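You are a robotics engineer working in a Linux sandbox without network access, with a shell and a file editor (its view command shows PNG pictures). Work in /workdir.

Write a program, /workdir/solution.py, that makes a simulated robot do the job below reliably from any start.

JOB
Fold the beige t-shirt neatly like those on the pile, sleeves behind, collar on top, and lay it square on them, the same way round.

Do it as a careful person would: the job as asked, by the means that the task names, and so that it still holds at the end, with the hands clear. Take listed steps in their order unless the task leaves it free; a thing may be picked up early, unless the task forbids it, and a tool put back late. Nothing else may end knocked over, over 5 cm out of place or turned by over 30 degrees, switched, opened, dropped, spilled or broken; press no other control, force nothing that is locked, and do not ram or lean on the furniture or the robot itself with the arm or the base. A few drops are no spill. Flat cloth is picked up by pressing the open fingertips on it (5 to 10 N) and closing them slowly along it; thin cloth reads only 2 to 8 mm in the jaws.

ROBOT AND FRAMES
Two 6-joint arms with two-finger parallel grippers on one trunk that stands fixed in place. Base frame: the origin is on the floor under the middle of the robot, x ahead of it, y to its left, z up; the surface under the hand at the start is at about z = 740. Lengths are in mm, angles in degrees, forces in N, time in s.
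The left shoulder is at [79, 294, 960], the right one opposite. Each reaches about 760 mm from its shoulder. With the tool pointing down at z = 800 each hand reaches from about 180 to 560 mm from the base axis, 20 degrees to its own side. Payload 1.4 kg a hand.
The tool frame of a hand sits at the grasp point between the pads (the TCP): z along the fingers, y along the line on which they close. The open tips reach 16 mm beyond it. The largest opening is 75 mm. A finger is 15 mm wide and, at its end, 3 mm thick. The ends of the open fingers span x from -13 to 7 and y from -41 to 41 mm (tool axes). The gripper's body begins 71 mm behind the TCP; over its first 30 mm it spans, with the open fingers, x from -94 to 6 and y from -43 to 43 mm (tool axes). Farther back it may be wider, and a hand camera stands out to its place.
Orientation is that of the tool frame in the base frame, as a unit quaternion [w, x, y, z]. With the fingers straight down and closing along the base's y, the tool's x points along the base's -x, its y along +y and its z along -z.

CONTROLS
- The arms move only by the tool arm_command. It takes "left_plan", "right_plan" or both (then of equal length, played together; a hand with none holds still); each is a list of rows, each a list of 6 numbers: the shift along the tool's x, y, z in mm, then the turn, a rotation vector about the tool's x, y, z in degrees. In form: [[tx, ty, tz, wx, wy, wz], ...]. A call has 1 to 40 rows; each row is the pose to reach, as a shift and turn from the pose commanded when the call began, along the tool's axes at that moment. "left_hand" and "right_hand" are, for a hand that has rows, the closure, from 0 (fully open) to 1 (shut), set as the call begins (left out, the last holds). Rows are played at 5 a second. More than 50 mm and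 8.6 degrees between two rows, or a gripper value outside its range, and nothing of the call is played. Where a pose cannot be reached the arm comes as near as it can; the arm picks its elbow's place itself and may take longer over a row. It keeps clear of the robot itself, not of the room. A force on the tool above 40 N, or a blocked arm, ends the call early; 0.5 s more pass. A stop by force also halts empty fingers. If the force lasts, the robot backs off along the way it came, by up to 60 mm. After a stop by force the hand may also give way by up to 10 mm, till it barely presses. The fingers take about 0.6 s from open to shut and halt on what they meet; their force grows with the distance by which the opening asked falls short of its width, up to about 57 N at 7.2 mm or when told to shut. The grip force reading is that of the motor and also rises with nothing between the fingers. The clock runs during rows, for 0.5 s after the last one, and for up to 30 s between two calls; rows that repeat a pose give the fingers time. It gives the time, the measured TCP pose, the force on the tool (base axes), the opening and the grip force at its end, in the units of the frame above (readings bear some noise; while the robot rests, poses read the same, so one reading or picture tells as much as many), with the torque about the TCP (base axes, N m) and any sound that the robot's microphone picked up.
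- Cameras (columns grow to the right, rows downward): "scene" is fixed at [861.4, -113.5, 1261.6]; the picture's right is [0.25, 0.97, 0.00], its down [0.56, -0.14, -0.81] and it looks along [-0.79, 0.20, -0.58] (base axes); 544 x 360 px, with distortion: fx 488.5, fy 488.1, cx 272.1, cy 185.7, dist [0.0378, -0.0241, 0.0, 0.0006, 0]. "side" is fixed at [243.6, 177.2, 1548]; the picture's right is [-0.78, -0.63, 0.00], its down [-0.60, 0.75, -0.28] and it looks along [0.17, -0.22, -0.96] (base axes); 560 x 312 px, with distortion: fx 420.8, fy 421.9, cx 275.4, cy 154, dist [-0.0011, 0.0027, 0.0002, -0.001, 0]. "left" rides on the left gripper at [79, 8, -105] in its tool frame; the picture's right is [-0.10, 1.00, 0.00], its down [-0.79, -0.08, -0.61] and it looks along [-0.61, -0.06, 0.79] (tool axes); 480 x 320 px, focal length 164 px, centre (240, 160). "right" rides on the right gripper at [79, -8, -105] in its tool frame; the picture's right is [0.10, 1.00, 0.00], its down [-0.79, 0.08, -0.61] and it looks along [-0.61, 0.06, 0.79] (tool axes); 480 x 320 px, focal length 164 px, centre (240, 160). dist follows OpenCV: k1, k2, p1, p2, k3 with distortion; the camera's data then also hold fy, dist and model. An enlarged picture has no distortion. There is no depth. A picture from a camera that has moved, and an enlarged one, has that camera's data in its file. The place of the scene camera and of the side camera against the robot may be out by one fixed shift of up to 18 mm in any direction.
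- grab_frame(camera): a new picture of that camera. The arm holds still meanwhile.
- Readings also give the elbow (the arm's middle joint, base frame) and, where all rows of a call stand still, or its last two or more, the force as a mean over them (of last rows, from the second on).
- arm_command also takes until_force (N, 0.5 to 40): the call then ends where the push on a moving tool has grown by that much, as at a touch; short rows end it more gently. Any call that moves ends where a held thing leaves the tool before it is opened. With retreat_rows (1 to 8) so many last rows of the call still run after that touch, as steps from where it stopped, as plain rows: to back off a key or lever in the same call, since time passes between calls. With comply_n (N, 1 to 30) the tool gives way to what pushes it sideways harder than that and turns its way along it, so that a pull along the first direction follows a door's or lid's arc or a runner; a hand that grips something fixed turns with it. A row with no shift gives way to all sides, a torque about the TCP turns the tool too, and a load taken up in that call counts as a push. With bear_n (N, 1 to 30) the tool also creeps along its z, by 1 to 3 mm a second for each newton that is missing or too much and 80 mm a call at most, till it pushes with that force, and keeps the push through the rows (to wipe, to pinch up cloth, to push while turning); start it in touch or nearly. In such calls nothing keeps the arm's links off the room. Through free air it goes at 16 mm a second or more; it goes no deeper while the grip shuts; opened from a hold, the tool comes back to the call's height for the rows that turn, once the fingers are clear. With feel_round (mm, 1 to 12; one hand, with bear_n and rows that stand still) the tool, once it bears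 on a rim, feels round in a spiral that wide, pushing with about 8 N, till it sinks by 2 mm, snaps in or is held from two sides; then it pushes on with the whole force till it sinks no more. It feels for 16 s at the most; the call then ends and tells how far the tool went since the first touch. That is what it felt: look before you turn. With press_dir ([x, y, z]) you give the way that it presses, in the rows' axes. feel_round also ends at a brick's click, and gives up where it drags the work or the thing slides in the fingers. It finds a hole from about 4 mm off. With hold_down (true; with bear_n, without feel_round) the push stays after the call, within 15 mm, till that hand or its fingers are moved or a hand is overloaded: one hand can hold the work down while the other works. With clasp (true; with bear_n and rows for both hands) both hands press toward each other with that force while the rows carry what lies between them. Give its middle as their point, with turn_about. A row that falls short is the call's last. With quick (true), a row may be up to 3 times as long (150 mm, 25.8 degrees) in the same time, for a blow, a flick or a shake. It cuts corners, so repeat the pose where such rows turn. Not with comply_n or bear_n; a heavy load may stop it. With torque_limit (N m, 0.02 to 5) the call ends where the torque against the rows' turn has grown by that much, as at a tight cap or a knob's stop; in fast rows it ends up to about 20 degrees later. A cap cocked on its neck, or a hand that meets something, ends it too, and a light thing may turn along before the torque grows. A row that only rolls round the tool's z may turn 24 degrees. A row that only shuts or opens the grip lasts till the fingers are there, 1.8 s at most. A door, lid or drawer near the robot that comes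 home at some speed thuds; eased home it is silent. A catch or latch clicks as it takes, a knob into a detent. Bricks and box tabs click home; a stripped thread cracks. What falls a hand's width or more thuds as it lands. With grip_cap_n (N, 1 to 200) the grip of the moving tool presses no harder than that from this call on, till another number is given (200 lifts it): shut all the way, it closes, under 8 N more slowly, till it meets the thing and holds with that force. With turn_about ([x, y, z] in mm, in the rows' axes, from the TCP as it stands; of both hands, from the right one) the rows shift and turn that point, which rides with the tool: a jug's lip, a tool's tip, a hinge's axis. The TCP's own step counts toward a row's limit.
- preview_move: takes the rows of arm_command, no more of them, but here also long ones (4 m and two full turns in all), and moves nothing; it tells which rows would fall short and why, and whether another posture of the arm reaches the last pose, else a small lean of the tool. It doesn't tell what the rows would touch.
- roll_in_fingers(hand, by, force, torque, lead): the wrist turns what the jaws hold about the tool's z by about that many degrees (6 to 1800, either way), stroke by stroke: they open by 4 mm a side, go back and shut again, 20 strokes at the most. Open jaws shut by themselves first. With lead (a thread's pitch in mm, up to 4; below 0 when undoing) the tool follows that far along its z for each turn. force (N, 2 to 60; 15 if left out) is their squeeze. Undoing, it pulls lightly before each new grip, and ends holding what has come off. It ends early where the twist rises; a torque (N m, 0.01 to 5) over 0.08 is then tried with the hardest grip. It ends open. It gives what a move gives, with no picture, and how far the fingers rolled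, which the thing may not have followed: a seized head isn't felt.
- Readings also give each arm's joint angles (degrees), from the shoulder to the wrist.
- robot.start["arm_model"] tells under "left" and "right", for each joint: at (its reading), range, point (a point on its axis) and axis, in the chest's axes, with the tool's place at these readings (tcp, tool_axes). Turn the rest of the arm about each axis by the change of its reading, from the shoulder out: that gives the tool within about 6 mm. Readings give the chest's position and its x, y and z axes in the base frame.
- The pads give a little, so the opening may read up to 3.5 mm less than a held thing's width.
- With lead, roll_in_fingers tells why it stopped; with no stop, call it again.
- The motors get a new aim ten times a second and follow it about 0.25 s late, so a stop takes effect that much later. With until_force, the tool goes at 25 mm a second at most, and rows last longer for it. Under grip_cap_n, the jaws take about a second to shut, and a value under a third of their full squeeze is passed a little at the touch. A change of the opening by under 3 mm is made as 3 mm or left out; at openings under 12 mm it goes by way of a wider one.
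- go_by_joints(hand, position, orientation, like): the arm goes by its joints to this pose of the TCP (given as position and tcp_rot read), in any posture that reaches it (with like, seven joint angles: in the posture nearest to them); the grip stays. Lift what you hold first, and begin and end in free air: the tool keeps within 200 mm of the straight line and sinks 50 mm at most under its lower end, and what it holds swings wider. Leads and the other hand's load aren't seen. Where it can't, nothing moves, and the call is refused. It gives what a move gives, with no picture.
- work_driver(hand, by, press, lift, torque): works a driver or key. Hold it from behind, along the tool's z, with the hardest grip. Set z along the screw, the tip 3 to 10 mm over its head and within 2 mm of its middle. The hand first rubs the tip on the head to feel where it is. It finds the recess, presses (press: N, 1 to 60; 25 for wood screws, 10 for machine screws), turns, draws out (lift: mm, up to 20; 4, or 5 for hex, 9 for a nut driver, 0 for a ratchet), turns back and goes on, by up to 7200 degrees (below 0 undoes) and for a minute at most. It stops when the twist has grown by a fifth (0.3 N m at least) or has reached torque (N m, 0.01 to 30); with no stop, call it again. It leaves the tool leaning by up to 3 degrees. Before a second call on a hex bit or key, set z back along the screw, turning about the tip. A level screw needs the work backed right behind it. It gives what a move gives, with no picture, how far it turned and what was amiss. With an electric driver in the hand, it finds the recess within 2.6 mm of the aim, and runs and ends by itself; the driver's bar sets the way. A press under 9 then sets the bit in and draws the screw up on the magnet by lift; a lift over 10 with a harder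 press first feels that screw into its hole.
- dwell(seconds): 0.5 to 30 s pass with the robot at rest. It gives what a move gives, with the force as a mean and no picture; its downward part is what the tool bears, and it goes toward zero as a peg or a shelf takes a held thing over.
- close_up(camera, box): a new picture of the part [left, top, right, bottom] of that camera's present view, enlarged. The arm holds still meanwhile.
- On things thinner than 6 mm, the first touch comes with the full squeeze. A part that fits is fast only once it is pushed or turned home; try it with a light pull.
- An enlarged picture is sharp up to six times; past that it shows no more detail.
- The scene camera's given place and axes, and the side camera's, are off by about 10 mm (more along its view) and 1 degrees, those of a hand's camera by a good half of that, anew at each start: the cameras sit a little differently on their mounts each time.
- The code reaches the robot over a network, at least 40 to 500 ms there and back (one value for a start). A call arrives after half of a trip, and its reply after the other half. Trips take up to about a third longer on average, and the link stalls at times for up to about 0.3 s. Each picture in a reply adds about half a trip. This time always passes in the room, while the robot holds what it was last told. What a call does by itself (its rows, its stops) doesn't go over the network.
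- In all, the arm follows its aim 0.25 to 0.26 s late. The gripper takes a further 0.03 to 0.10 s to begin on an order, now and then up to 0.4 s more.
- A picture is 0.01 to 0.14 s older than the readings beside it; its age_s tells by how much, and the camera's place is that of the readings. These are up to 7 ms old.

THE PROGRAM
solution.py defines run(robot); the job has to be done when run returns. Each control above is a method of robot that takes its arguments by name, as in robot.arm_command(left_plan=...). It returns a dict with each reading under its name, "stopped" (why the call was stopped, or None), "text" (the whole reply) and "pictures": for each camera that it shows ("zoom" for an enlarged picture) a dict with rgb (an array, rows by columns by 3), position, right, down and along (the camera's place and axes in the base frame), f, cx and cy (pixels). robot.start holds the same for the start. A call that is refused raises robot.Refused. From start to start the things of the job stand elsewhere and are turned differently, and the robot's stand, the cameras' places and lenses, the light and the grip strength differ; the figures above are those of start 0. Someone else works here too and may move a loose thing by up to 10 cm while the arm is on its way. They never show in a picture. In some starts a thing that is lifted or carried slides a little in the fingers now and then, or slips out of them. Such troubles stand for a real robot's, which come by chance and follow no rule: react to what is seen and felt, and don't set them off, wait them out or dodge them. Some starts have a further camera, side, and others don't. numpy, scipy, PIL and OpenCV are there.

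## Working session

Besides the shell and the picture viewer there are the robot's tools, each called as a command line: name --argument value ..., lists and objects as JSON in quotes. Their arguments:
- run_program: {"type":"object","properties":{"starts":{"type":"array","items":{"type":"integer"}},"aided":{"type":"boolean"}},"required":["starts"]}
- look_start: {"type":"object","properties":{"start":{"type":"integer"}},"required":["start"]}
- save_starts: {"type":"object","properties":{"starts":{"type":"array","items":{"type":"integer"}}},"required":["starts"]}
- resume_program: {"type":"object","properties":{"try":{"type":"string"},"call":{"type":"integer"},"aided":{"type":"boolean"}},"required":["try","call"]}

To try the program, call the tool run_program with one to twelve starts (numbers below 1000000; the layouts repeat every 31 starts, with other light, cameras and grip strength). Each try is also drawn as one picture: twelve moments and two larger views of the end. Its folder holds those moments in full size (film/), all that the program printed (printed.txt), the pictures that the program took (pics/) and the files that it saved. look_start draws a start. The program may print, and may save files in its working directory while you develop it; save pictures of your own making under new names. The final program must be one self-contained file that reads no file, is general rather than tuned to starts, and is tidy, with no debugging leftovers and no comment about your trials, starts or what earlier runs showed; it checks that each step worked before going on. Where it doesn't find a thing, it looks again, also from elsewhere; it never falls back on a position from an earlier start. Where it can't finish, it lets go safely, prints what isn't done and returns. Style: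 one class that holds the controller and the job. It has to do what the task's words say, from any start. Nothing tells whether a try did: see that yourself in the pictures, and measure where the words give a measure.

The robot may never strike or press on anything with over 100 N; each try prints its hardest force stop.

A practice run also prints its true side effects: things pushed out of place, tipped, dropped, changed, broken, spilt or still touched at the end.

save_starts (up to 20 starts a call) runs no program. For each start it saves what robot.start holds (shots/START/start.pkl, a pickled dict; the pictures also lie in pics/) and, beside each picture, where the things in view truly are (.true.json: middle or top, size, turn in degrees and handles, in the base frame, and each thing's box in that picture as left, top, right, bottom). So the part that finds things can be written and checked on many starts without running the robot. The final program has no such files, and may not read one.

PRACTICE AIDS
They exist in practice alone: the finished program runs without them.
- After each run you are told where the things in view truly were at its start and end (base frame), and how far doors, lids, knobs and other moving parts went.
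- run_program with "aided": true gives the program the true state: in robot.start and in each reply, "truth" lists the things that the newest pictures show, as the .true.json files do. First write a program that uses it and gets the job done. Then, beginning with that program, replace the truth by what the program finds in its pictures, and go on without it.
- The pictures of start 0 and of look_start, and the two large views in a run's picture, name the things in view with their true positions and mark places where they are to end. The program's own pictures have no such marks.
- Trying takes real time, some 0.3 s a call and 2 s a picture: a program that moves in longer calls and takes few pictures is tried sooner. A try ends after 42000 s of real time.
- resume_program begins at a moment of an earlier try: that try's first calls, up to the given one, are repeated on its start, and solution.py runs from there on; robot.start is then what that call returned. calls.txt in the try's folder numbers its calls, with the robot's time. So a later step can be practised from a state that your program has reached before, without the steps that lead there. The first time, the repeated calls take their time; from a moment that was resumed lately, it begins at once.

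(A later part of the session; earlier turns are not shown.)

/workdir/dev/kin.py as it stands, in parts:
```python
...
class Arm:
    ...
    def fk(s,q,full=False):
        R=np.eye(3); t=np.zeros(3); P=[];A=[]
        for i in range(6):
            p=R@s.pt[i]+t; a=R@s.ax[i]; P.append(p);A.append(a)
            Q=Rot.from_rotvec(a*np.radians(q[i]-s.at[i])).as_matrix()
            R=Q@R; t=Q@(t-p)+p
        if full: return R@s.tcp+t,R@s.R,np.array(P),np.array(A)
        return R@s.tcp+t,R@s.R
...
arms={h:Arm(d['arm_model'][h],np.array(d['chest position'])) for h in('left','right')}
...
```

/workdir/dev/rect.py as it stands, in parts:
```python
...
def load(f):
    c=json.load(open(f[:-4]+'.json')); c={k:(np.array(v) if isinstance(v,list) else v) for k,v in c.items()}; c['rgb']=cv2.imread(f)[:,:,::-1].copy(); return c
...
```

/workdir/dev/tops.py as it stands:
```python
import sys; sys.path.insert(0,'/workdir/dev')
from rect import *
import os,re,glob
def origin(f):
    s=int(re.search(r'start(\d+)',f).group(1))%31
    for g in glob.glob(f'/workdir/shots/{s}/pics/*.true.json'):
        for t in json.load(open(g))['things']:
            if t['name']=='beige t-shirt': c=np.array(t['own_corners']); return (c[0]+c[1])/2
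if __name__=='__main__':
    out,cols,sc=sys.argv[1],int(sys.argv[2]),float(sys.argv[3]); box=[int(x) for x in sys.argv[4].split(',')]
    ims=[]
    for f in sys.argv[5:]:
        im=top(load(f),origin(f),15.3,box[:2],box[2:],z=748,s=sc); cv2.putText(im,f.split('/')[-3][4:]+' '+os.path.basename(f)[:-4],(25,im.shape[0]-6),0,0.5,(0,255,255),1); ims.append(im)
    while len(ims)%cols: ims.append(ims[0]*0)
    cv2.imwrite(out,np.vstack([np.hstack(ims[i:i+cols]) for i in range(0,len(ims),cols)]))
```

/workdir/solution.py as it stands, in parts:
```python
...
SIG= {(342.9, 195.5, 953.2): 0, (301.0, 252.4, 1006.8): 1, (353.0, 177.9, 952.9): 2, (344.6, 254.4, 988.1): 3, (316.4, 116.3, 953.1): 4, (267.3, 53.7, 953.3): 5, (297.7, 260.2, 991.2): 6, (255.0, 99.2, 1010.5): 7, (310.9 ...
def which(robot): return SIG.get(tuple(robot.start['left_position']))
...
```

run_program --starts '[0,24,12,4,8,9]' --aided true

```text
start 0: the program ran to its end; ended at 31 s after 21 calls; force stops 0; side effects: none; picture: runs/006_start0/film.png
truly, at the start (base frame, mm): beige t-shirt middle [494.0, 53.0, 742.0], its own corners (two of the hem, then the upper outer ends) [[315.0, -168.0, 742.0], [227.0, 153.0, 742.0], [538.0, 327.0, 743.0], [671.0, -160.0, 743.0]], the middle of its top edge [690.0, 107.0, 742.0], 100% lying open; side handle middle [444.0, 470.0, 762.0], turned -75.0 degrees; water pan middle [230.0, 458.0, 772.0], turned -75.0 degrees; lid knob middle [343.0, 499.0, 757.0], turned -75.0 degrees; handle rest middle [438.0, 494.0, 750.0], turned -75.0 degrees; side handle middle [431.0, 518.0, 762.0], turned -75.0 degrees; folded beige t-shirt middle [522.0, -326.0, 771.0], turned -80.0 degrees; folded beige t-shirt middle [523.0, -318.0, 750.0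], turned -83.0 degrees
truly, at the end (base frame, mm): beige t-shirt middle [499.0, 52.0, 747.0], its own corners (two of the hem, then the upper outer ends) [[306.0, -109.0, 746.0], [256.0, 77.0, 747.0], [610.0, 39.0, 761.0], [575.0, 124.0, 754.0]], the middle of its top edge [693.0, 109.0, 742.0], 59% lying open; water pan middle [230.0, 458.0, 772.0], turned -75.0 degrees; lid knob middle [343.0, 499.0, 757.0], turned -75.0 degrees; handle rest middle [438.0, 494.0, 750.0], turned -75.0 degrees; folded beige t-shirt middle [522.0, -326.0, 771.0], turned -80.0 degrees; folded beige t-shirt middle [523.0, -318.0, 750.0], turned -83.0 degrees; fire door middle [148.0, 594.0, 784.0], turned -75.0 degrees; parts stand middle [123.0, 678.0, 763.0], turned -75.0 degrees
start 0
orient (np.float64(15.28404135557994), 33, 0) (np.float64(15.28404135557994), 48, 0)
press    t=6.3/11 r p=[ 668.9 -158.5  744.9] dp=[11.6  0.9 25.5] dR=[ 0.7 -2.3 -0.1] F=[-8.8, -2.6, 5.7] w=29.5 g=0.2
shut     t=7.7/28 r p=[ 670.9 -157.3  745.3] dp=[13.6  2.1 25.9] dR=[ 0.9 -2.7 -0. ] F=[-1.8, -1.1, 4.5] w=1.8 g=56.6
end      t=11.8/60 r p=[579.4 122.4 762.7] dp=[ 2.4 -3.5  7.7] dR=[-0.1  0.3 -0.1] F=[-7.0, -7.6, 2.9] w=1.8 g=57.0
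TRUTH done hemR,hemL,cuffL,cuffR [[4, -107, 6], [6, 159, 2], [348, 243, 1], [327, 46, 18]] neck [437, -9, 2] top 23.0 open 0.82
orient (np.float64(15.28404135557994), 0, 0) (np.float64(15.28404135557994), 39, 0)
press    t=20.6/88 l p=[535.6 313.1 740. ] dp=[ 4.9  2.4 14. ] dR=[-0.1 -0.9 -0.2] F=[0.3, 0.5, 3.1] w=29.5 g=0.2
shut     t=22.1/102 l p=[536.2 310.2 740.6] dp=[ 5.6 -0.4 14.6] dR=[-0.7 -1.1  0. ] F=[5.2, 0.5, 5.8] w=1.8 g=57.1
end      t=25.9/133 l p=[610.   25.1 764.3] dp=[ 2.6 -0.1  9.3] dR=[-0.5 -0.2  0. ] F=[5.5, -3.9, 1.0] w=1.8 g=57.3
TRUTH done hemR,hemL,cuffL,cuffR [[7, -107, 6], [8, 85, 7], [339, -45, 21], [328, 47, 14]] neck [438, 1, 2] top 25.0 open 0.59

start 24: the program ran to its end; ended at 40 s after 35 calls; force stops 0; side effects: none; picture: runs/006_start24/film.png
truly, at the start (base frame, mm): beige t-shirt middle [494.0, 53.0, 742.0], its own corners (two of the hem, then the upper outer ends) [[315.0, -168.0, 742.0], [227.0, 153.0, 742.0], [538.0, 327.0, 743.0], [671.0, -160.0, 743.0]], the middle of its top edge [690.0, 107.0, 742.0], 100% lying open; side handle middle [444.0, 470.0, 762.0], turned -75.0 degrees; water pan middle [230.0, 458.0, 772.0], turned -75.0 degrees; lid knob middle [343.0, 499.0, 757.0], turned -75.0 degrees; folded beige t-shirt middle [509.0, -355.0, 771.0], turned -81.0 degrees; folded beige t-shirt middle [510.0, -347.0, 750.0], turned -84.0 degrees; handle rest middle [438.0, 494.0, 750.0], turned -75.0 degrees; side handle middle [431.0, 518.0, 762.0], turned -75.0 degrees
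truly, at the end (base frame, mm): beige t-shirt middle [484.0, 66.0, 744.0], its own corners (two of the hem, then the upper outer ends) [[300.0, -70.0, 762.0], [229.0, 146.0, 742.0], [533.0, 317.0, 751.0], [570.0, -131.0, 741.0]], the middle of its top edge [682.0, 99.0, 742.0], 85% lying open; side handle middle [444.0, 470.0, 762.0], turned -75.0 degrees; handle rest middle [438.0, 494.0, 750.0], turned -75.0 degrees; folded beige t-shirt middle [510.0, -347.0, 750.0], turned -84.0 degrees; folded beige t-shirt middle [509.0, -355.0, 771.0], turned -81.0 degrees; lid knob middle [343.0, 499.0, 757.0], turned -75.0 degrees; side handle middle [431.0, 518.0, 762.0], turned -75.0 degrees; water pan middle [230.0, 458.0, 772.0], turned -75.0 degrees
start 24
orient (np.float64(15.28404135557994), 3, 0) (np.float64(15.28404135557994), 9, 0)
press    t=5.5/8 r p=[ 507.6 -109.   741.1] dp=[ 2.4  1.8 15.7] dR=[ 0.7 -0.4  0.1] F=[-2.2, -0.8, 4.6] w=30.4 g=0.1
shut     t=6.9/26 r p=[ 507.3 -107.   741.5] dp=[ 2.1  3.8 16.1] dR=[ 1.4 -0.4  0.3] F=[1.5, 0.9, 6.6] w=1.8 g=54.4
end      t=9.4/50 r p=[472.7  11.4 760.5] dp=[-0.7  0.9  8.5] dR=[0.5 0.4 0.1] F=[-6.3, -6.2, 0.6] w=1.7 g=53.9
TRUTH done hemR,hemL,cuffL,cuffR [[10, -73, 21], [1, 155, 2], [343, 243, 2], [254, -197, 1]] neck [427, -11, 2] top 31.0 open 0.85
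orient (np.float64(15.28404135557994), 12, 0) (np.float64(15.28404135557994), 48, 0.0)
press    t=16.1/66 r p=[ 555.7 -133.   812.4] dp=[-91.  139.2  88.8] dR=[-1.1  1.7 -0.4] F=[-7.4, -1.4, -0.4] w=29.6 g=0.1
shut     t=17.6/68 r p=[ 556.  -132.8  813. ] dp=[-90.7 139.4  89.4] dR=[-1.   1.6 -0.1] F=[-0.4, -0.2, 0.1] w=0.0 g=41.6
end      t=19.8/69 r p=[465.6  21.4 874. ] dp=[-111.6 -104.   119. ] dR=[-8.6 34.4  0.8] F=[-2.5, -2.9, -0.5] w=0.0 g=41.4
TRUTH done hemR,hemL,cuffL,cuffR [[10, -73, 21], [1, 155, 2], [343, 243, 2], [254, -197, 1]] neck [427, -11, 2] top 31.0 open 0.85
orient (np.float64(15.28404135557994), 0, 0) (np.float64(15.28404135557994), 0, 0)
press    t=25.2/79 l p=[427.6 188.8 740.4] dp=[ 0.2  1.4 14.4] dR=[-0.3 -0.2 -0.2] F=[-2.4, 1.1, 6.3] w=30.3 g=0.1
shut     t=26.5/94 l p=[429.2 185.3 740.3] dp=[ 1.7 -2.1 14.3] dR=[-0.8 -0.7 -0.4] F=[-2.3, 0.2, 6.6] w=0.0 g=38.7
end      t=28.3/104 l p=[444.6 114.7 791.4] dp=[-12.6  44.9  39.4] dR=[-1.  -0.5 -0.2] F=[-5.6, 2.7, -0.1] w=0.0 g=38.8
TRUTH done hemR,hemL,cuffL,cuffR [[11, -68, 22], [0, 159, 2], [346, 250, 2], [256, -198, 1]] neck [425, -6, 2] top 31.0 open 0.85
orient (np.float64(15.28404135557994), 0, 0) (np.float64(15.28404135557994), 39, 0.0)
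press    t=34.6/112 l p=[534.  318.6 746.7] dp=[ -78.  -204.4   20.7] dR=[-0.2 -1.1  0.1] F=[-7.4, -1.3, 0.3] w=30.0 g=0.0
shut     t=36.1/117 l p=[534.1 318.9 746.8] dp=[ -77.9 -204.2   20.8] dR=[-0.1 -0.8  0.2] F=[-5.9, 0.1, 0.1] w=0.0 g=41.0
end      t=38.3/129 l p=[452.9 120.8 787.7] dp=[-146.8  104.5   32.7] dR=[-10.1  36.9  -0.4] F=[4.3, -1.7, -0.9] w=0.0 g=42.2
TRUTH done hemR,hemL,cuffL,cuffR [[11, -68, 22], [0, 159, 2], [338, 244, 11], [256, -198, 1]] neck [425, -6, 2] top 31.0 open 0.85

start 12: the program ran to its end; ended at 54 s after 35 calls; force stops 0; side effects: none; picture: runs/006_start12/film.png
truly, at the start (base frame, mm): beige t-shirt middle [494.0, 53.0, 742.0], its own corners (two of the hem, then the upper outer ends) [[315.0, -168.0, 742.0], [227.0, 153.0, 742.0], [538.0, 327.0, 743.0], [671.0, -160.0, 743.0]], the middle of its top edge [690.0, 107.0, 742.0], 100% lying open; side handle middle [444.0, 470.0, 762.0], turned -75.0 degrees; water pan middle [230.0, 458.0, 772.0], turned -75.0 degrees; lid knob middle [343.0, 499.0, 757.0], turned -75.0 degrees; handle rest middle [438.0, 494.0, 750.0], turned -75.0 degrees; folded beige t-shirt middle [506.0, -359.0, 771.0], turned -71.0 degrees; side handle middle [431.0, 518.0, 762.0], turned -75.0 degrees; folded beige t-shirt middle [505.0, -349.0, 750.0], turned -74.0 degrees
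truly, at the end (base frame, mm): beige t-shirt middle [495.0, 44.0, 747.0], its own corners (two of the hem, then the upper outer ends) [[303.0, -102.0, 747.0], [259.0, 63.0, 746.0], [610.0, 22.0, 761.0], [580.0, 111.0, 761.0]], the middle of its top edge [689.0, 94.0, 742.0], 55% lying open; water pan middle [230.0, 458.0, 772.0], turned -75.0 degrees; lid knob middle [343.0, 499.0, 757.0], turned -75.0 degrees; side handle middle [444.0, 470.0, 762.0], turned -75.0 degrees; handle rest middle [438.0, 494.0, 750.0], turned -75.0 degrees; folded beige t-shirt middle [506.0, -359.0, 771.0], turned -71.0 degrees; folded beige t-shirt middle [505.0, -349.0, 750.0], turned -74.0 degrees; fire door middle [148.0, 594.0, 784.0], turned -75.0 degrees; smoker lid middle [349.0, 646.0, 775.0], turned -75.0 degrees; parts stand middle [123.0, 678.0, 763.0], turned -75.0 degrees
start 12
orient (np.float64(15.28404135557994), 0, 0) (np.float64(15.28404135557994), 0, 0)
press    t=5.2/8 r p=[ 432.3 -128.7  740.8] dp=[ 4.4  1.2 14.8] dR=[ 0.5 -0.6  0. ] F=[-2.9, -2.8, 5.3] w=30.1 g=0.2
shut     t=6.6/23 r p=[ 431.7 -127.   740.8] dp=[ 3.8  3.  14.8] dR=[ 1.2 -0.4  0. ] F=[-0.9, -0.6, 6.1] w=0.0 g=37.5
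end      t=9.0/33 r p=[391.7 -13.6 756.3] dp=[-4.6 -3.   4.3] dR=[0.4 1.1 0.1] F=[-3.7, -3.6, 1.1] w=0.0 g=37.8
TRUTH done hemR,hemL,cuffL,cuffR [[0, -177, 2], [-6, 152, 2], [337, 244, 2], [342, -260, 2]] neck [428, -8, 2] top 7.0 open 1.0
orient (np.float64(15.28404135557994), 30, 0) (np.float64(15.28404135557994), 48, 0.0)
press    t=17.8/44 r p=[ 665.9 -167.4  747.6] dp=[12.5 -1.1 27.6] dR=[ 0.5 -2.5  0. ] F=[4.1, 0.2, 5.4] w=30.0 g=0.3
shut     t=19.2/56 r p=[ 665.9 -162.9  747.8] dp=[12.5  3.4 27.8] dR=[ 1.5 -2.6  0.3] F=[-1.2, -0.7, 4.8] w=1.5 g=50.5
end      t=23.2/89 r p=[577.6 125.  761.1] dp=[ 1.2 -3.1  6.1] dR=[ 0.1  0.3 -0.1] F=[4.2, 4.4, 1.0] w=1.5 g=51.4
TRUTH done hemR,hemL,cuffL,cuffR [[5, -109, 7], [0, 146, 2], [344, 231, 1], [327, 37, 19]] neck [432, -21, 2] top 26.0 open 0.79
orient (np.float64(15.28404135557994), 0, 0) (np.float64(15.28404135557994), 0, 0)
press    t=31.8/114 l p=[352.3 156.6 741.6] dp=[-2.3  1.1 15.6] dR=[-0.4  0.2 -0.2] F=[-1.7, 1.7, 10.3] w=30.1 g=0.0
shut     t=33.2/126 l p=[355.6 151.2 741.3] dp=[ 1.  -4.3 15.3] dR=[-1.4 -0.5 -0.5] F=[-3.4, 1.6, 6.9] w=0.0 g=38.8
end      t=35.5/133 l p=[380.8  39.4 758.2] dp=[-2.   0.9  6.2] dR=[-0.7  0.6 -0.3] F=[-1.1, -0.4, 0.4] w=0.0 g=39.1
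TRUTH done hemR,hemL,cuffL,cuffR [[3, -99, 7], [6, 153, 2], [347, 232, 1], [327, 38, 19]] neck [432, -21, 2] top 26.0 open 0.8
orient (np.float64(15.28404135557994), 0, 0) (np.float64(15.28404135557994), 45, 0.0)
press    t=43.1/141 l p=[538.8 301.1 743.9] dp=[ 5.1  2.5 17.9] dR=[-0.  -1.4 -0.3] F=[-2.6, 0.4, 3.6] w=29.8 g=0.0
shut     t=44.7/153 l p=[538.4 299.  744.1] dp=[ 4.7  0.4 18.1] dR=[-0.5 -1.3 -0.1] F=[-4.5, 0.1, 4.3] w=1.8 g=51.0
end      t=48.7/179 l p=[609.7   5.  764.7] dp=[1.7 2.4 9.7] dR=[0.1 0.1 0.1] F=[2.0, -1.3, 1.0] w=1.6 g=51.1
TRUTH done hemR,hemL,cuffL,cuffR [[6, -100, 7], [7, 71, 6], [335, -61, 21], [329, 33, 21]] neck [430, -12, 2] top 26.0 open 0.55

start 4: the program ran to its end; ended at 28 s after 21 calls; force stops 0; side effects: none; picture: runs/006_start4/film.png
truly, at the start (base frame, mm): beige t-shirt middle [459.0, -53.0, 742.0], its own corners (two of the hem, then the upper outer ends) [[279.0, -274.0, 742.0], [191.0, 47.0, 742.0], [503.0, 221.0, 743.0], [636.0, -266.0, 743.0]], the middle of its top edge [654.0, 1.0, 742.0], 100% lying open; side handle middle [409.0, 364.0, 762.0], turned -75.0 degrees; water pan middle [194.0, 352.0, 772.0], turned -75.0 degrees; lid knob middle [307.0, 393.0, 757.0], turned -75.0 degrees; handle rest middle [402.0, 388.0, 750.0], turned -75.0 degrees; side handle middle [396.0, 412.0, 762.0], turned -75.0 degrees
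truly, at the end (base frame, mm): beige t-shirt middle [455.0, -32.0, 745.0], its own corners (two of the hem, then the upper outer ends) [[268.0, -203.0, 747.0], [194.0, 42.0, 742.0], [517.0, 39.0, 755.0], [544.0, 21.0, 758.0]], the middle of its top edge [654.0, 6.0, 742.0], 75% lying open; folded beige t-shirt middle [515.0, -498.0, 771.0], turned -94.0 degrees; folded beige t-shirt middle [518.0, -493.0, 750.0], turned -96.0 degrees; side handle middle [409.0, 364.0, 762.0], turned -75.0 degrees; handle rest middle [402.0, 388.0, 750.0], turned -75.0 degrees; side handle middle [396.0, 412.0, 762.0], turned -75.0 degrees; lid knob middle [307.0, 393.0, 757.0], turned -75.0 degrees
start 4
orient (np.float64(15.28404135557994), 21, 0) (np.float64(15.28404135557994), 36, -30)
press    t=6.0/9 r p=[ 630.3 -268.2  749.7] dp=[ 8.1 -3.6 27.9] dR=[-0.1 -1.8 -0.7] F=[-2.8, 0.3, 9.1] w=30.0 g=0.1
shut     t=7.7/27 r p=[ 631.9 -263.5  750.2] dp=[ 9.7  1.  28.4] dR=[ 0.3 -2.2 -0.1] F=[-0.3, 0.3, 7.4] w=1.0 g=56.9
end      t=11.9/63 r p=[541.8  17.5 759.3] dp=[ 0.8 -2.3  4.3] dR=[0.2 0.8 0.3] F=[-6.5, -7.0, 0.7] w=1.0 g=56.6
TRUTH done hemR,hemL,cuffL,cuffR [[5, -95, 7], [5, 160, 2], [348, 244, 2], [334, 38, 19]] neck [435, -8, 2] top 25.0 open 0.82
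no reach left [569.3 -79.7 755. ] 15.28404135557994 30
orient (np.float64(15.28404135557994), 0, 0) (np.float64(15.28404135557994), 55, 30)
press    t=20.9/93 l p=[499.7 208.6 743.1] dp=[ 5.9  3.1 17.1] dR=[-0.1 -0.9 -0.1] F=[-2.0, 0.7, 5.0] w=29.5 g=0.0
shut     t=22.7/109 l p=[499.3 207.6 743. ] dp=[ 5.6  2.1 17. ] dR=[-0.1 -0.8 -0.1] F=[-2.0, 0.5, 4.7] w=1.5 g=57.0
end      t=25.4/134 l p=[530.   63.9 848.6] dp=[-39.3 143.6  93.6] dR=[-21.5  21.1  10.1] F=[-4.1, 1.3, -1.2] w=1.2 g=57.2
TRUTH done hemR,hemL,cuffL,cuffR [[8, -95, 7], [1, 161, 2], [312, 73, 15], [334, 48, 18]] neck [436, 5, 2] top 24.0 open 0.75

start 8: the program ran to its end; ended at 48 s after 35 calls; force stops 0; side effects: none; picture: runs/006_start8/film.png
truly, at the start (base frame, mm): beige t-shirt middle [459.0, 18.0, 742.0], its own corners (two of the hem, then the upper outer ends) [[279.0, -204.0, 742.0], [191.0, 118.0, 742.0], [503.0, 292.0, 743.0], [636.0, -195.0, 743.0]], the middle of its top edge [654.0, 72.0, 742.0], 100% lying open; side handle middle [409.0, 435.0, 762.0], turned -75.0 degrees; water pan middle [194.0, 423.0, 772.0], turned -75.0 degrees; lid knob middle [307.0, 464.0, 757.0], turned -75.0 degrees; handle rest middle [402.0, 459.0, 750.0], turned -75.0 degrees; side handle middle [396.0, 483.0, 762.0], turned -75.0 degrees; folded beige t-shirt middle [471.0, -392.0, 771.0], turned -81.0 degrees
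truly, at the end (base frame, mm): beige t-shirt middle [452.0, 29.0, 745.0], its own corners (two of the hem, then the upper outer ends) [[324.0, -185.0, 753.0], [196.0, 106.0, 742.0], [504.0, 282.0, 742.0], [510.0, -130.0, 741.0]], the middle of its top edge [653.0, 60.0, 742.0], 85% lying open; side handle middle [409.0, 435.0, 762.0], turned -75.0 degrees; side handle middle [396.0, 483.0, 762.0], turned -75.0 degrees; handle rest middle [402.0, 459.0, 750.0], turned -75.0 degrees; lid knob middle [307.0, 464.0, 757.0], turned -75.0 degrees; water pan middle [194.0, 423.0, 772.0], turned -75.0 degrees; smoker lid middle [314.0, 611.0, 775.0], turned -75.0 degrees; leaflet middle [606.0, 675.0, 873.0], turned -75.0 degrees; folded beige t-shirt middle [471.0, -384.0, 750.0], turned -84.0 degrees; folded beige t-shirt middle [471.0, -392.0, 771.0], turned -81.0 degrees
start 8
orient (np.float64(15.347643094997338), 0, 0) (np.float64(15.347643094997338), 18, -30)
press    t=5.7/7 r p=[ 499.1 -137.6  741.5] dp=[ 5.1 -0.5 15.5] dR=[ 0.2 -0.7  0.3] F=[2.5, 0.8, 5.3] w=30.4 g=0.1
shut     t=7.2/21 r p=[ 497.8 -132.1  742.2] dp=[ 3.8  5.  16.2] dR=[ 1.3 -0.4  0.5] F=[0.0, 0.9, 6.3] w=2.3 g=49.9
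end      t=9.8/43 r p=[466.4 -18.1 757.4] dp=[ 0.1 -1.3  5.4] dR=[0.4 0.9 0.3] F=[-6.6, -7.7, 1.9] w=2.3 g=49.8
TRUTH done hemR,hemL,cuffL,cuffR [[48, -160, 13], [2, 154, 2], [345, 242, 2], [242, -157, 1]] neck [430, -11, 2] top 32.0 open 0.85
orient (np.float64(15.347643094997338), 0, 0) (np.float64(15.347643094997338), 42, -15.0)
press    t=16.7/63 r p=[ 507.3 -128.5  879. ] dp=[-40.4 134.8 153. ] dR=[-24.7 -24.4   5.1] F=[8.0, 6.9, 0.8] w=30.4 g=0.0
shut     t=18.6/65 r p=[ 507.1 -128.4  878.7] dp=[-40.6 134.8 152.7] dR=[-24.4 -24.4   5.2] F=[1.3, 0.5, -0.9] w=0.0 g=34.4
end      t=20.9/67 r p=[446.2  19.2 857.1] dp=[-95.1 -70.3 102.1] dR=[-19.3  13.5  -8. ] F=[-2.1, -3.4, 0.9] w=0.0 g=34.4
TRUTH done hemR,hemL,cuffL,cuffR [[48, -160, 13], [2, 154, 2], [345, 242, 2], [242, -157, 1]] neck [430, -11, 2] top 32.0 open 0.85
orient (np.float64(15.347643094997338), 0, 0) (np.float64(15.347643094997338), 30, 30)
press    t=26.6/71 l p=[376.  228.4 825.1] dp=[-83.1 134.7  99.1] dR=[-0.2  0.3 -4.8] F=[-2.5, 0.5, -0.1] w=30.4 g=0.1
shut     t=28.1/72 l p=[376.8 228.  825. ] dp=[-82.2 134.4  99. ] dR=[-0.3  0.2 -4.9] F=[-1.4, 0.8, 1.0] w=0.0 g=33.9
end      t=30.0/74 l p=[355.4 257.5 879.9] dp=[-94.9 215.8 127.9] dR=[-23.9  13.9   2.1] F=[3.4, -1.6, -1.4] w=0.0 g=33.8
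TRUTH done hemR,hemL,cuffL,cuffR [[48, -160, 13], [2, 154, 2], [345, 242, 2], [242, -157, 1]] neck [430, -11, 2] top 32.0 open 0.85
no reach left [568.1 -23.5 755. ] 15.347643094997338 15.0
orient (np.float64(15.347643094997338), 0, 0) (np.float64(15.347643094997338), 55, 15.0)
press    t=38.8/79 l p=[500.9 273.5 785.4] dp=[-24.1 106.1  59.4] dR=[-9.3  4.8  5.1] F=[-7.4, -0.7, 0.5] w=30.0 g=0.1
shut     t=40.9/81 l p=[503.1 273.3 785.2] dp=[-21.9 106.   59.2] dR=[-9.4  4.5  5. ] F=[-4.7, -0.3, -0.5] w=0.0 g=39.0
end      t=44.2/83 l p=[527.  234.1 908.6] dp=[-41.1 257.6 153.6] dR=[-22.8  27.1   8.5] F=[5.0, -1.0, 0.9] w=0.0 g=38.5
TRUTH done hemR,hemL,cuffL,cuffR [[48, -160, 13], [2, 154, 2], [345, 242, 2], [242, -157, 1]] neck [430, -11, 2] top 32.0 open 0.85

start 9: the program ran to its end; ended at 29 s after 21 calls; force stops 0; side effects: none; picture: runs/006_start9/film.png
truly, at the start (base frame, mm): beige t-shirt middle [459.0, 18.0, 742.0], its own corners (two of the hem, then the upper outer ends) [[279.0, -204.0, 742.0], [191.0, 118.0, 742.0], [503.0, 292.0, 743.0], [636.0, -195.0, 743.0]], the middle of its top edge [654.0, 72.0, 742.0], 100% lying open; side handle middle [409.0, 435.0, 762.0], turned -75.0 degrees; lid knob middle [307.0, 464.0, 757.0], turned -75.0 degrees; water pan middle [194.0, 423.0, 772.0], turned -75.0 degrees; handle rest middle [402.0, 459.0, 750.0], turned -75.0 degrees; side handle middle [396.0, 483.0, 762.0], turned -75.0 degrees; folded beige t-shirt middle [471.0, -390.0, 771.0], turned -86.0 degrees; folded beige t-shirt middle [473.0, -384.0, 750.0], turned -89.0 degrees; smoker lid middle [314.0, 611.0, 775.0], turned -75.0 degrees
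truly, at the end (base frame, mm): beige t-shirt middle [464.0, 6.0, 744.0], its own corners (two of the hem, then the upper outer ends) [[283.0, -196.0, 742.0], [210.0, 127.0, 752.0], [550.0, 18.0, 759.0], [640.0, -183.0, 742.0]], the middle of its top edge [651.0, 84.0, 742.0], 88% lying open; folded beige t-shirt middle [471.0, -390.0, 771.0], turned -86.0 degrees; folded beige t-shirt middle [473.0, -384.0, 750.0], turned -89.0 degrees; side handle middle [409.0, 435.0, 762.0], turned -75.0 degrees; handle rest middle [402.0, 459.0, 750.0], turned -75.0 degrees
start 9
orient (np.float64(15.347643094997338), 21, 0) (np.float64(15.347643094997338), 30, 0)
press    t=6.4/11 r p=[ 624.4 -195.3  753.2] dp=[ 4.7 -4.8 31.4] dR=[-0.1 -1.1 -0.2] F=[-5.6, -2.0, 10.3] w=30.3 g=0.0
shut     t=8.4/30 r p=[ 620.9 -184.3  752.8] dp=[ 1.2  6.3 31. ] dR=[ 1.2 -0.6  0.3] F=[1.6, 1.4, 9.7] w=0.0 g=41.5
end      t=11.1/43 r p=[ 600.8 -133.5  866.2] dp=[  43.9 -166.4  111.2] dR=[-2.   7.6  0.6] F=[-0.5, 0.0, -2.2] w=0.0 g=41.9
TRUTH done hemR,hemL,cuffL,cuffR [[0, -167, 2], [0, 167, 2], [347, 252, 3], [346, -253, 2]] neck [434, 0, 2] top 7.0 open 1.0
orient (np.float64(15.347643094997338), 0, 0) (np.float64(15.347643094997338), 18, 0)
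press    t=18.0/52 l p=[497.3 285.1 741.1] dp=[ 6.6  2.5 15.1] dR=[ 0.2 -1.1 -0.2] F=[-0.6, 0.4, 5.4] w=30.1 g=0.1
shut     t=20.1/72 l p=[497.6 282.4 741.1] dp=[ 6.8 -0.3 15.1] dR=[-0.2 -1.3 -0.3] F=[0.0, 0.6, 4.7] w=1.9 g=59.6
end      t=24.8/111 l p=[552.2  55.4 766.1] dp=[ 1.6 -0.6 11.1] dR=[-0.7 -0.3  0.1] F=[-2.9, 1.7, 1.0] w=1.9 g=59.1
TRUTH done hemR,hemL,cuffL,cuffR [[6, -160, 2], [21, 171, 12], [320, -25, 19], [354, -242, 2]] neck [435, 12, 2] top 29.0 open 0.88
```

```bash
cd /workdir; F=""; for s in 0 24 12 4 8 9; do F="$F $(ls runs/006_start$s/pics/*_side.png | tail -1)"; done; python3 dev/tops.py dev/a.png 6 0.95 -50,470,-170,170 $F
```

```text
(no output)
```

View /workdir/dev/a.png

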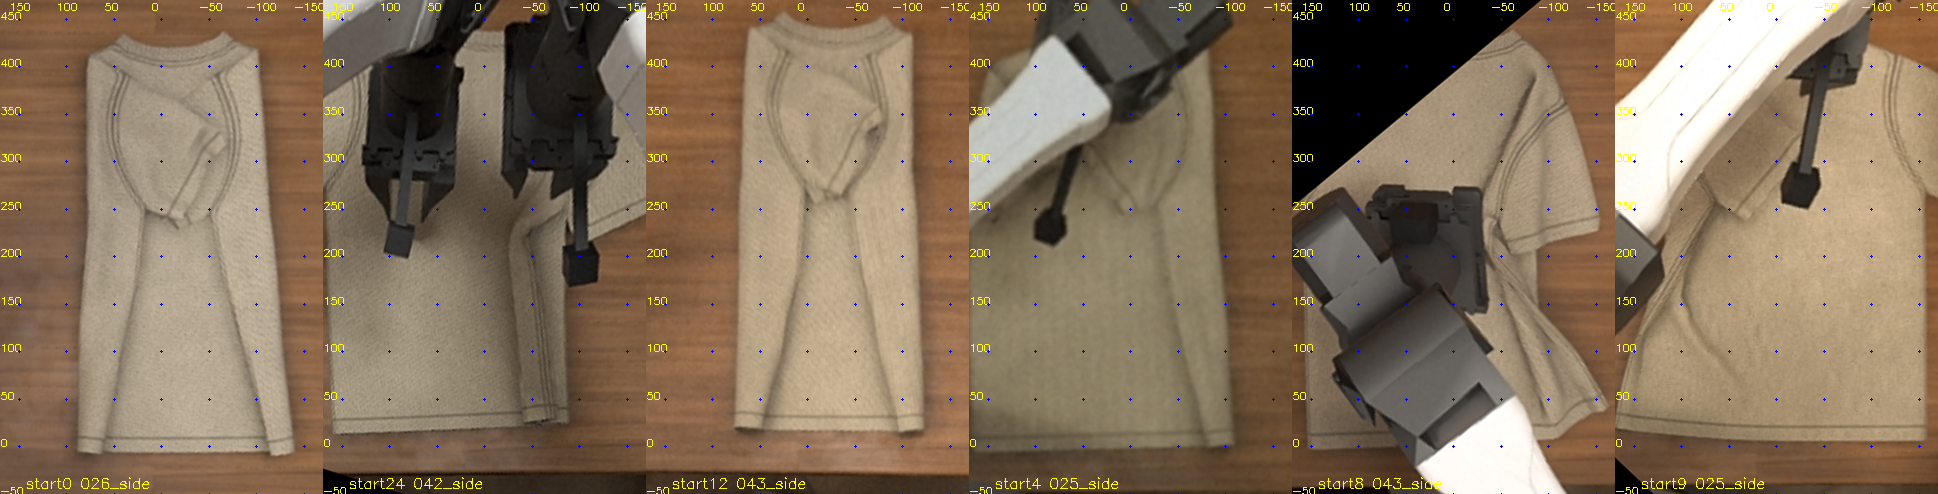

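```bash
cd /workdir; cat > dev/base.py <<'E'
import time, pickle
import numpy as np, cv2
from scipy.spatial.transform import Rotation as Rot
np.set_printoptions(precision=1,suppress=True,linewidth=200)
LOG=open('log.txt','w')
def log(*a): print(*a,file=LOG,flush=True)
Z=np.array([0,0,1.]); TIP=np.array([0,0,16.]); TABLE=740
def rv(a,deg): return cv2.Rodrigues(np.array(a,float)*np.radians(deg))[0]
def logm(R): return Rot.from_matrix(R).as_rotvec()
def tool(yaw,tilt=0,lean=0):
    return rv(Z,yaw)@rv([1,0,0],lean)@rv([0,-1,0],tilt)@np.diag([-1.,1,-1])
def slerp(A,B,s): return cv2.Rodrigues(logm(B@A.T)*s)[0]@A
def quat(q): return Rot.from_quat([q[1],q[2],q[3],q[0]]).as_matrix()
def flat(p): return np.array([p[0],p[1],TABLE],float)
def joints(h,tip,R):
    W=tip-R@np.array([44,0,182.])-np.array([60,300 if h=='left' else -300,960])
    r=np.array([W[0],W[1],0]); r/=np.linalg.norm(r); n=np.cross(Z,r)
    z=R[:,2]; pitch=np.arctan2(-z[2],z@r); d=np.cos(pitch)*r-np.sin(pitch)*Z
    J=W-74*d-20*r; D=np.linalg.norm(J); c=np.clip((D*D+252.2**2-264**2)/(2*D*252.2),-1,1)
    fore=np.arctan2(-J[2],J@r)+np.arccos(c)+np.radians(13.8)
    up=np.cross(d,n); roll=np.arctan2(R[:,0]@np.cross(z,up),-R[:,0]@up)
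    return D,np.degrees(pitch-fore),np.degrees(np.arcsin(z@n)),np.degrees(roll),r
def ok(h,tip,R):
    D,w,y,roll,r=joints(h,tip,R); return 130<D<506 and abs(w)<84 and abs(roll)<114
def fit(h,tip,R):
    if ok(h,tip,R): return R
    r=joints(h,tip,R)[4]; ax=np.cross(r,Z)
    for t in np.arange(1.5,80,1.5):
        for sg in (1,-1):
            Q=rv(ax,sg*t)@R
            if ok(h,tip,Q): return Q
    log('NO FIT',h,tip,joints(h,tip,R)); return R
class Bot:
    def __init__(s,robot):
        s.r=robot; s.last=robot.start; s.t0=time.time(); s.n=0
        s.truth=robot.start.get('truth')
        s.cmd={h:s.pose(h) for h in('left','right')}
    def pose(s,h):
        R=quat(s.last[h+'_tcp_rot']); return np.array(s.last[h+'_position'],float)+R@TIP,R
    def call(s,**k):
        r=s.r.arm_command(**k); s.last=r; s.n+=1
        ex=[l for l in r['text'].split('\n') if not l.startswith(('left_','right_','chest','t:','left joints allow','right joints allow'))]
        if ex: log('   ..',s.n,r['stopped'],ex)
        return r
    def show(s,tag,hs=('left','right')):
        for h in hs:
            p,R=s.pose(h); c,C=s.cmd[h]
            log(f"{tag:6s} #{s.n} t={s.last['t']:.0f} {h[0]} p={p} dp={p-c} Fz={s.last[h+'_ft_force'][2]} w={s.last[h+'_grip_width']}")
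    def rows(s,h,poses):
        p0,R0=s.cmd[h]
        return [[float(v) for v in np.r_[R0.T@(p-R@TIP-p0+R0@TIP),np.degrees(logm(R0.T@R))]] for p,R in poses]
    def split(s,ways,step,turn):
        seq={h:[] for h in ways}; cur={h:s.cmd[h] for h in ways}
        for i in range(len(next(iter(ways.values())))):
            n=1; nxt={}
            for h in ways:
                p,R=ways[h][i]; p=cur[h][0] if p is None else np.array(p,float); R=cur[h][1] if R is None else fit(h,p,R); nxt[h]=(p,R)
                n=max(n,int(np.ceil(np.linalg.norm(p-cur[h][0])/step-1e-6)),int(np.ceil(np.degrees(np.linalg.norm(logm(R@cur[h][1].T)))/turn-1e-6)))
            for h in ways:
                for k in range(1,n+1): seq[h].append((cur[h][0]+(nxt[h][0]-cur[h][0])*k/n,slerp(cur[h][1],nxt[h][1],k/n)))
            cur=nxt
        return seq
    def path(s,step=45,turn=8,grip={},hold=0,kw={},**ways):
        seq=s.split(s.split(ways,step,turn),47,8.5)
        for h in ways: seq[h]+=[seq[h][-1]]*hold
        N=len(next(iter(seq.values())))
        for a in range(0,N,40):
            k=dict(kw)
            for h in ways:
                k[h+'_plan']=s.rows(h,seq[h][a:a+40])
                if h in grip: k[h+'_hand']=grip[h]
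            r=s.call(**k)
            for h in ways: s.cmd[h]=seq[h][a:a+40][-1]
            if r['stopped'] or any(np.linalg.norm(s.cmd[h][0]-s.pose(h)[0])>50 for h in ways):
                log('RESYNC',s.n); s.show('resync',ways)
                for h in ways: s.cmd[h]=s.pose(h)
                break
        return r
    def go(s,step=45,turn=8,grip={},hold=0,kw={},**t):
        return s.path(step,turn,grip,hold,kw,**{h:[v] for h,v in t.items()})
    def pic(s,*cams):
        for cam in cams:
            r=s.r.grab_frame(camera=cam); s.n+=1
            if 'truth' in r: s.truth=r['truth']
        return r['pictures'][cam]
    def shirt(s): return [t for t in s.truth if t['name']=='beige t-shirt'][0]
    def frame(s):
        T=s.shirt(); c=np.array(T['own_corners']); o=(c[0]+c[1])/2; u=np.array(T['neck'])-o; u[2]=0; u/=np.linalg.norm(u); o[2]=TABLE
        s.o,s.U,s.V,s.yaw=o,u,np.array([-u[1],u[0],0]),float(np.degrees(np.arctan2(u[1],u[0])))
    def P(s,u,v,z=0): return s.o+u*s.U+v*s.V+z*Z
    def uv(s,p): p=np.array(p); return np.array([(p-s.o)@s.U,(p-s.o)@s.V,p[2]-TABLE])
    def tell(s,tag):
        T=s.shirt(); f=lambda p:s.uv(p).round().astype(int).tolist()
        log('TRUTH',tag,'hemR,hemL,cuffL,cuffR',[f(p) for p in T['own_corners']],'neck',f(T['neck']),'top',T['top_z']-TABLE)
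    def reach(s,h,p,yaw,lean=0,least=0):
        for t in range(least,52,2):
            if ok(h,p-15*Z,tool(yaw,t,lean)) and ok(h,p+25*Z,tool(yaw,t,lean)): return tool(yaw,t,lean)
        log('no reach',h,p,yaw,lean); return fit(h,p,tool(yaw,45,lean))
PARK={'right':([300,-380,930],tool(0)),'left':([300,380,930],tool(0))}
def pinch(b,pts,op=36,press=16,pics=False,slide={},above=35):
    hs=list(pts)
    b.go(**{h:(p+above*Z,R) for h,(p,R) in pts.items()},grip={h:1-op/75 for h in hs})
    cor={h:np.r_[(b.pose(h)[0]-b.cmd[h][0])[:2],0] for h in hs}
    b.go(**{h:(p-cor[h]-press*Z,R) for h,(p,R) in pts.items()},step=17); b.show('press',hs)
    if pics: b.pic(*hs)
    b.go(**{h:(b.cmd[h][0]+slide.get(h,0*Z),None) for h in hs},grip={h:1.0 for h in hs},hold=2); b.show('shut',hs)
    if pics: b.pic(*hs)
def arc(p,e,R0,R1,height,n=8,zend=12):
    w=[]
    for k in np.linspace(0,1,n+1)[1:]:
        a=k*np.pi; s=(1-np.cos(a))/2
        w.append((p+(e-p)*s+Z*(height*np.sin(a)+zend*k),slerp(R0,R1,s)))
    return w
def view(b,tag): b.pic('side'); b.tell(tag)
def leave(b,hs,op=30,park=True):
    b.go(**{h:(None,None) for h in hs},grip={h:1-op/75 for h in hs},hold=1)
    w={}
    for h in hs:
        e,R=b.cmd[h]; w[h]=[(e+15*Z-30*R[:,2],R),(e+60*Z-60*R[:,2],R)]+[PARK[h]]*park
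    b.path(**w)
def fold1(b,h,p,e,yaw0=0,yaw1=0,op=36,lean_end=0,hf=0.7,zend=15,pics=False):
    R0=b.reach(h,p,b.yaw+yaw0); R1=b.reach(h,e+zend*Z,b.yaw+yaw1,lean_end)
    pinch(b,{h:(p,R0)},op,pics=pics)
    b.path(**{h:arc(p,e,R0,R1,hf*np.linalg.norm(e-p)/2,zend=zend)},step=30); b.show('end',[h])
    leave(b,[h]); view(b,'done')
def sides(b,du=18,vend=58):
    for h,s in (('right',-1),('left',1)):
        n=b.uv(b.shirt()['neck']); cuff=flat(b.shirt()['own_corners'][3 if s<0 else 2])
        p=cuff-14*b.U-s*6*b.V
        fold1(b,h,p,b.P(b.uv(p)[0]+du,n[1]+s*10-s*vend),yaw1=-s*20)
E
python3 - <<'E' > dev/sig.py
import pickle,glob,json
print('SIG=',{tuple(pickle.load(open(f'/workdir/shots/{s}/start.pkl','rb'))['left_position']):s for s in range(31)})
print("def which(robot): return SIG.get(tuple(robot.start['left_position']))")
P={}
for s in range(31):
    for g in glob.glob(f'/workdir/shots/{s}/pics/*.true.json'):
        for t in json.load(open(g))['things']:
            if t['name'].startswith('folded') and t['centre'][2]>760: P[s]=t['centre'][:2]+[t['yaw']+90]
P[4]=[515,-498,-4]
print('PILE=',P)
E
cat > dev/t.py <<'E'
import sys; sys.path.insert(0,'dev')
import kin
exec(open('dev/base.py').read().replace("open('log.txt','w')","sys.stdout"))
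rng=np.random.default_rng(0)
for h in ('left','right'):
  for i in range(3):
    q=np.array([20,40,100,30,90,0])+rng.uniform(-30,30,6); x,R=kin.arms[h].fk(q)
    print(q,np.array(joints(h,x+R@TIP,R)[:4]))
E
python3 dev/t.py
```

```text
[ 28.2  26.2  72.5   1.  108.8  24.8] [450.3   1.   18.8  24.8]
[ 26.4  53.8 102.6  56.1 109.  -29.8] [368.5  56.   19.  -29.8]
[ 41.4  12.  113.8  10.5 111.8   2.5] [332.   10.5  21.8   2.5]
[  8.   35.4  71.7   7.5 100.2   8.8] [451.9   7.5 -10.2  -8.8]
[ 26.9  33.  129.8  58.9 101.1   9. ] [273.2  58.8 -11.1  -9. ]
[ 31.3  33.3  78.1  43.3  91.5 -11.4] [437.   43.2  -1.5  11.4]
```

```bash
cd /workdir; cat >> dev/base.py <<'E'
def half(b,mode,H=230,back=0):
    T=b.shirt(); hr,hl=[b.uv(p) for p in T['own_corners'][:2]]; n=b.uv(T['neck']); c=n[1]; P=b.P
    if mode==1:
        pts={'right':(P(hr[0]+12,c-68),tool(b.yaw+90,20)),'left':(P(hl[0]+12,c+68),tool(b.yaw-90,20))}; op=46; vs={'right':-68,'left':68}; inset=12
    elif mode==2:
        pts={'right':(P(hr[0]+20,c-88),tool(b.yaw,0)),'left':(P(hl[0]+20,c+88),tool(b.yaw,0))}; op=50; vs={'right':-80,'left':80}; inset=20
    else:
        pts={'right':(P(hr[0]+12,c),tool(b.yaw+90,0))}; op=46; vs={'right':0}; inset=12
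    hs=list(pts)
    pinch(b,pts,op,pics=True)
    b.path(**{h:[(P(25,c+vs[h],50),pts[h][1]),(P(10,c+vs[h],H*.6),pts[h][1]),(P(back,c+vs[h],H),pts[h][1])] for h in hs},step=25); b.show('up',hs)
    b.pic(*hs); view(b,'up'); n=b.uv(b.shirt()['neck']); c=n[1]
    ue=n[0]-8-inset; uf=n[0]-217
    b.path(**{h:[(P(uf+10,c+vs[h],195),pts[h][1]),(P(uf+120,c+vs[h],125),pts[h][1]),(P(ue-25,c+vs[h],55),pts[h][1]),(P(ue,c+vs[h],24),pts[h][1])] for h in hs},step=25); b.show('laid',hs)
    b.pic(*hs); view(b,'laid')
    leave(b,hs); view(b,'half')
def flip(b,k,lean,depth=45,op=64,lean2=50):
    T=b.shirt(); hr,hl=[b.uv(p) for p in T['own_corners'][:2]]; n=b.uv(T['neck']); P=b.P; h='right'
    uf=(n[0]+(hr[0]+hl[0])/2-434)/2+5; c=n[1]; log('fold at',uf)
    R=tool(b.yaw+90,0,-lean); cs=np.cos(np.radians(lean)); sn=np.sin(np.radians(lean))
    p=P(uf+depth-op/2*cs,c,op/2*sn*0.6)
    pinch(b,{h:(p,R)},op,pics=True,above=50,press=20)
    px,py,pyaw=PILE[k]; A=rv(Z,pyaw)[:,0]; N=np.array([px,py,782.])-A*114
    top=flat(p)+60*b.U+255*Z
    b.path(right=[(flat(p)+50*Z+10*b.U,R),(flat(p)+150*Z+40*b.U,R),(top,R)],step=25); b.show('hang',[h]); b.pic('right','scene'); view(b,'hang')
    q=N+A*150+240*Z
    mid=(top+q)/2; mid[2]=1020; mid[:2]=np.array([60,-300])+(mid[:2]-[60,-300])/np.linalg.norm(mid[:2]-[60,-300])*400
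    y0=b.yaw+90; y1=pyaw-90
    w=[(top+(mid-top)*min(1,s*3),tool(y0+(y1-y0)*s,0,0)) for s in np.linspace(0,1,9)[1:]]
    b.path(right=w,step=25); b.show('spun',[h]); b.pic('right','scene'); view(b,'spun')
    R=tool(y1,0,lean2)
    b.path(right=[(N+A*250+240*Z,R)],step=25); b.pic('right','scene'); view(b,'over')
    b.path(right=[(N+A*235+190*Z,R),(N+A*150+100*Z,R),(N+A*70+40*Z,R),(N+A*22+22*Z,R)],step=22); b.show('put',[h]); b.pic('right','scene'); view(b,'put')
    b.go(right=(None,None),grip={h:0.55},hold=1)
    e=b.cmd[h][0]
    b.path(right=[(e-50*A+5*Z,R),(e-70*A+60*Z,R),(N-20*A+200*Z,tool(pyaw))],step=30); b.go(right=(None,None),grip={h:0.},hold=1); b.pic('right','scene'); 
    b.go(right=([250,-250,960],tool(0))); view(b,'final')
E
cat > dev/e4.py <<'E'
def run(robot):
    b=Bot(robot); b.frame(); k=which(robot); log('start',k)
    mode,lean={0:(1,0),12:(2,20),8:(1,20),9:(3,35),4:(2,0),24:(1,35)}[k]
    b.go(**PARK)
    sides(b); half(b,mode); flip(b,k,lean)
E
cat dev/base.py dev/sig.py dev/e4.py > solution.py
```

```text
(no output)
```

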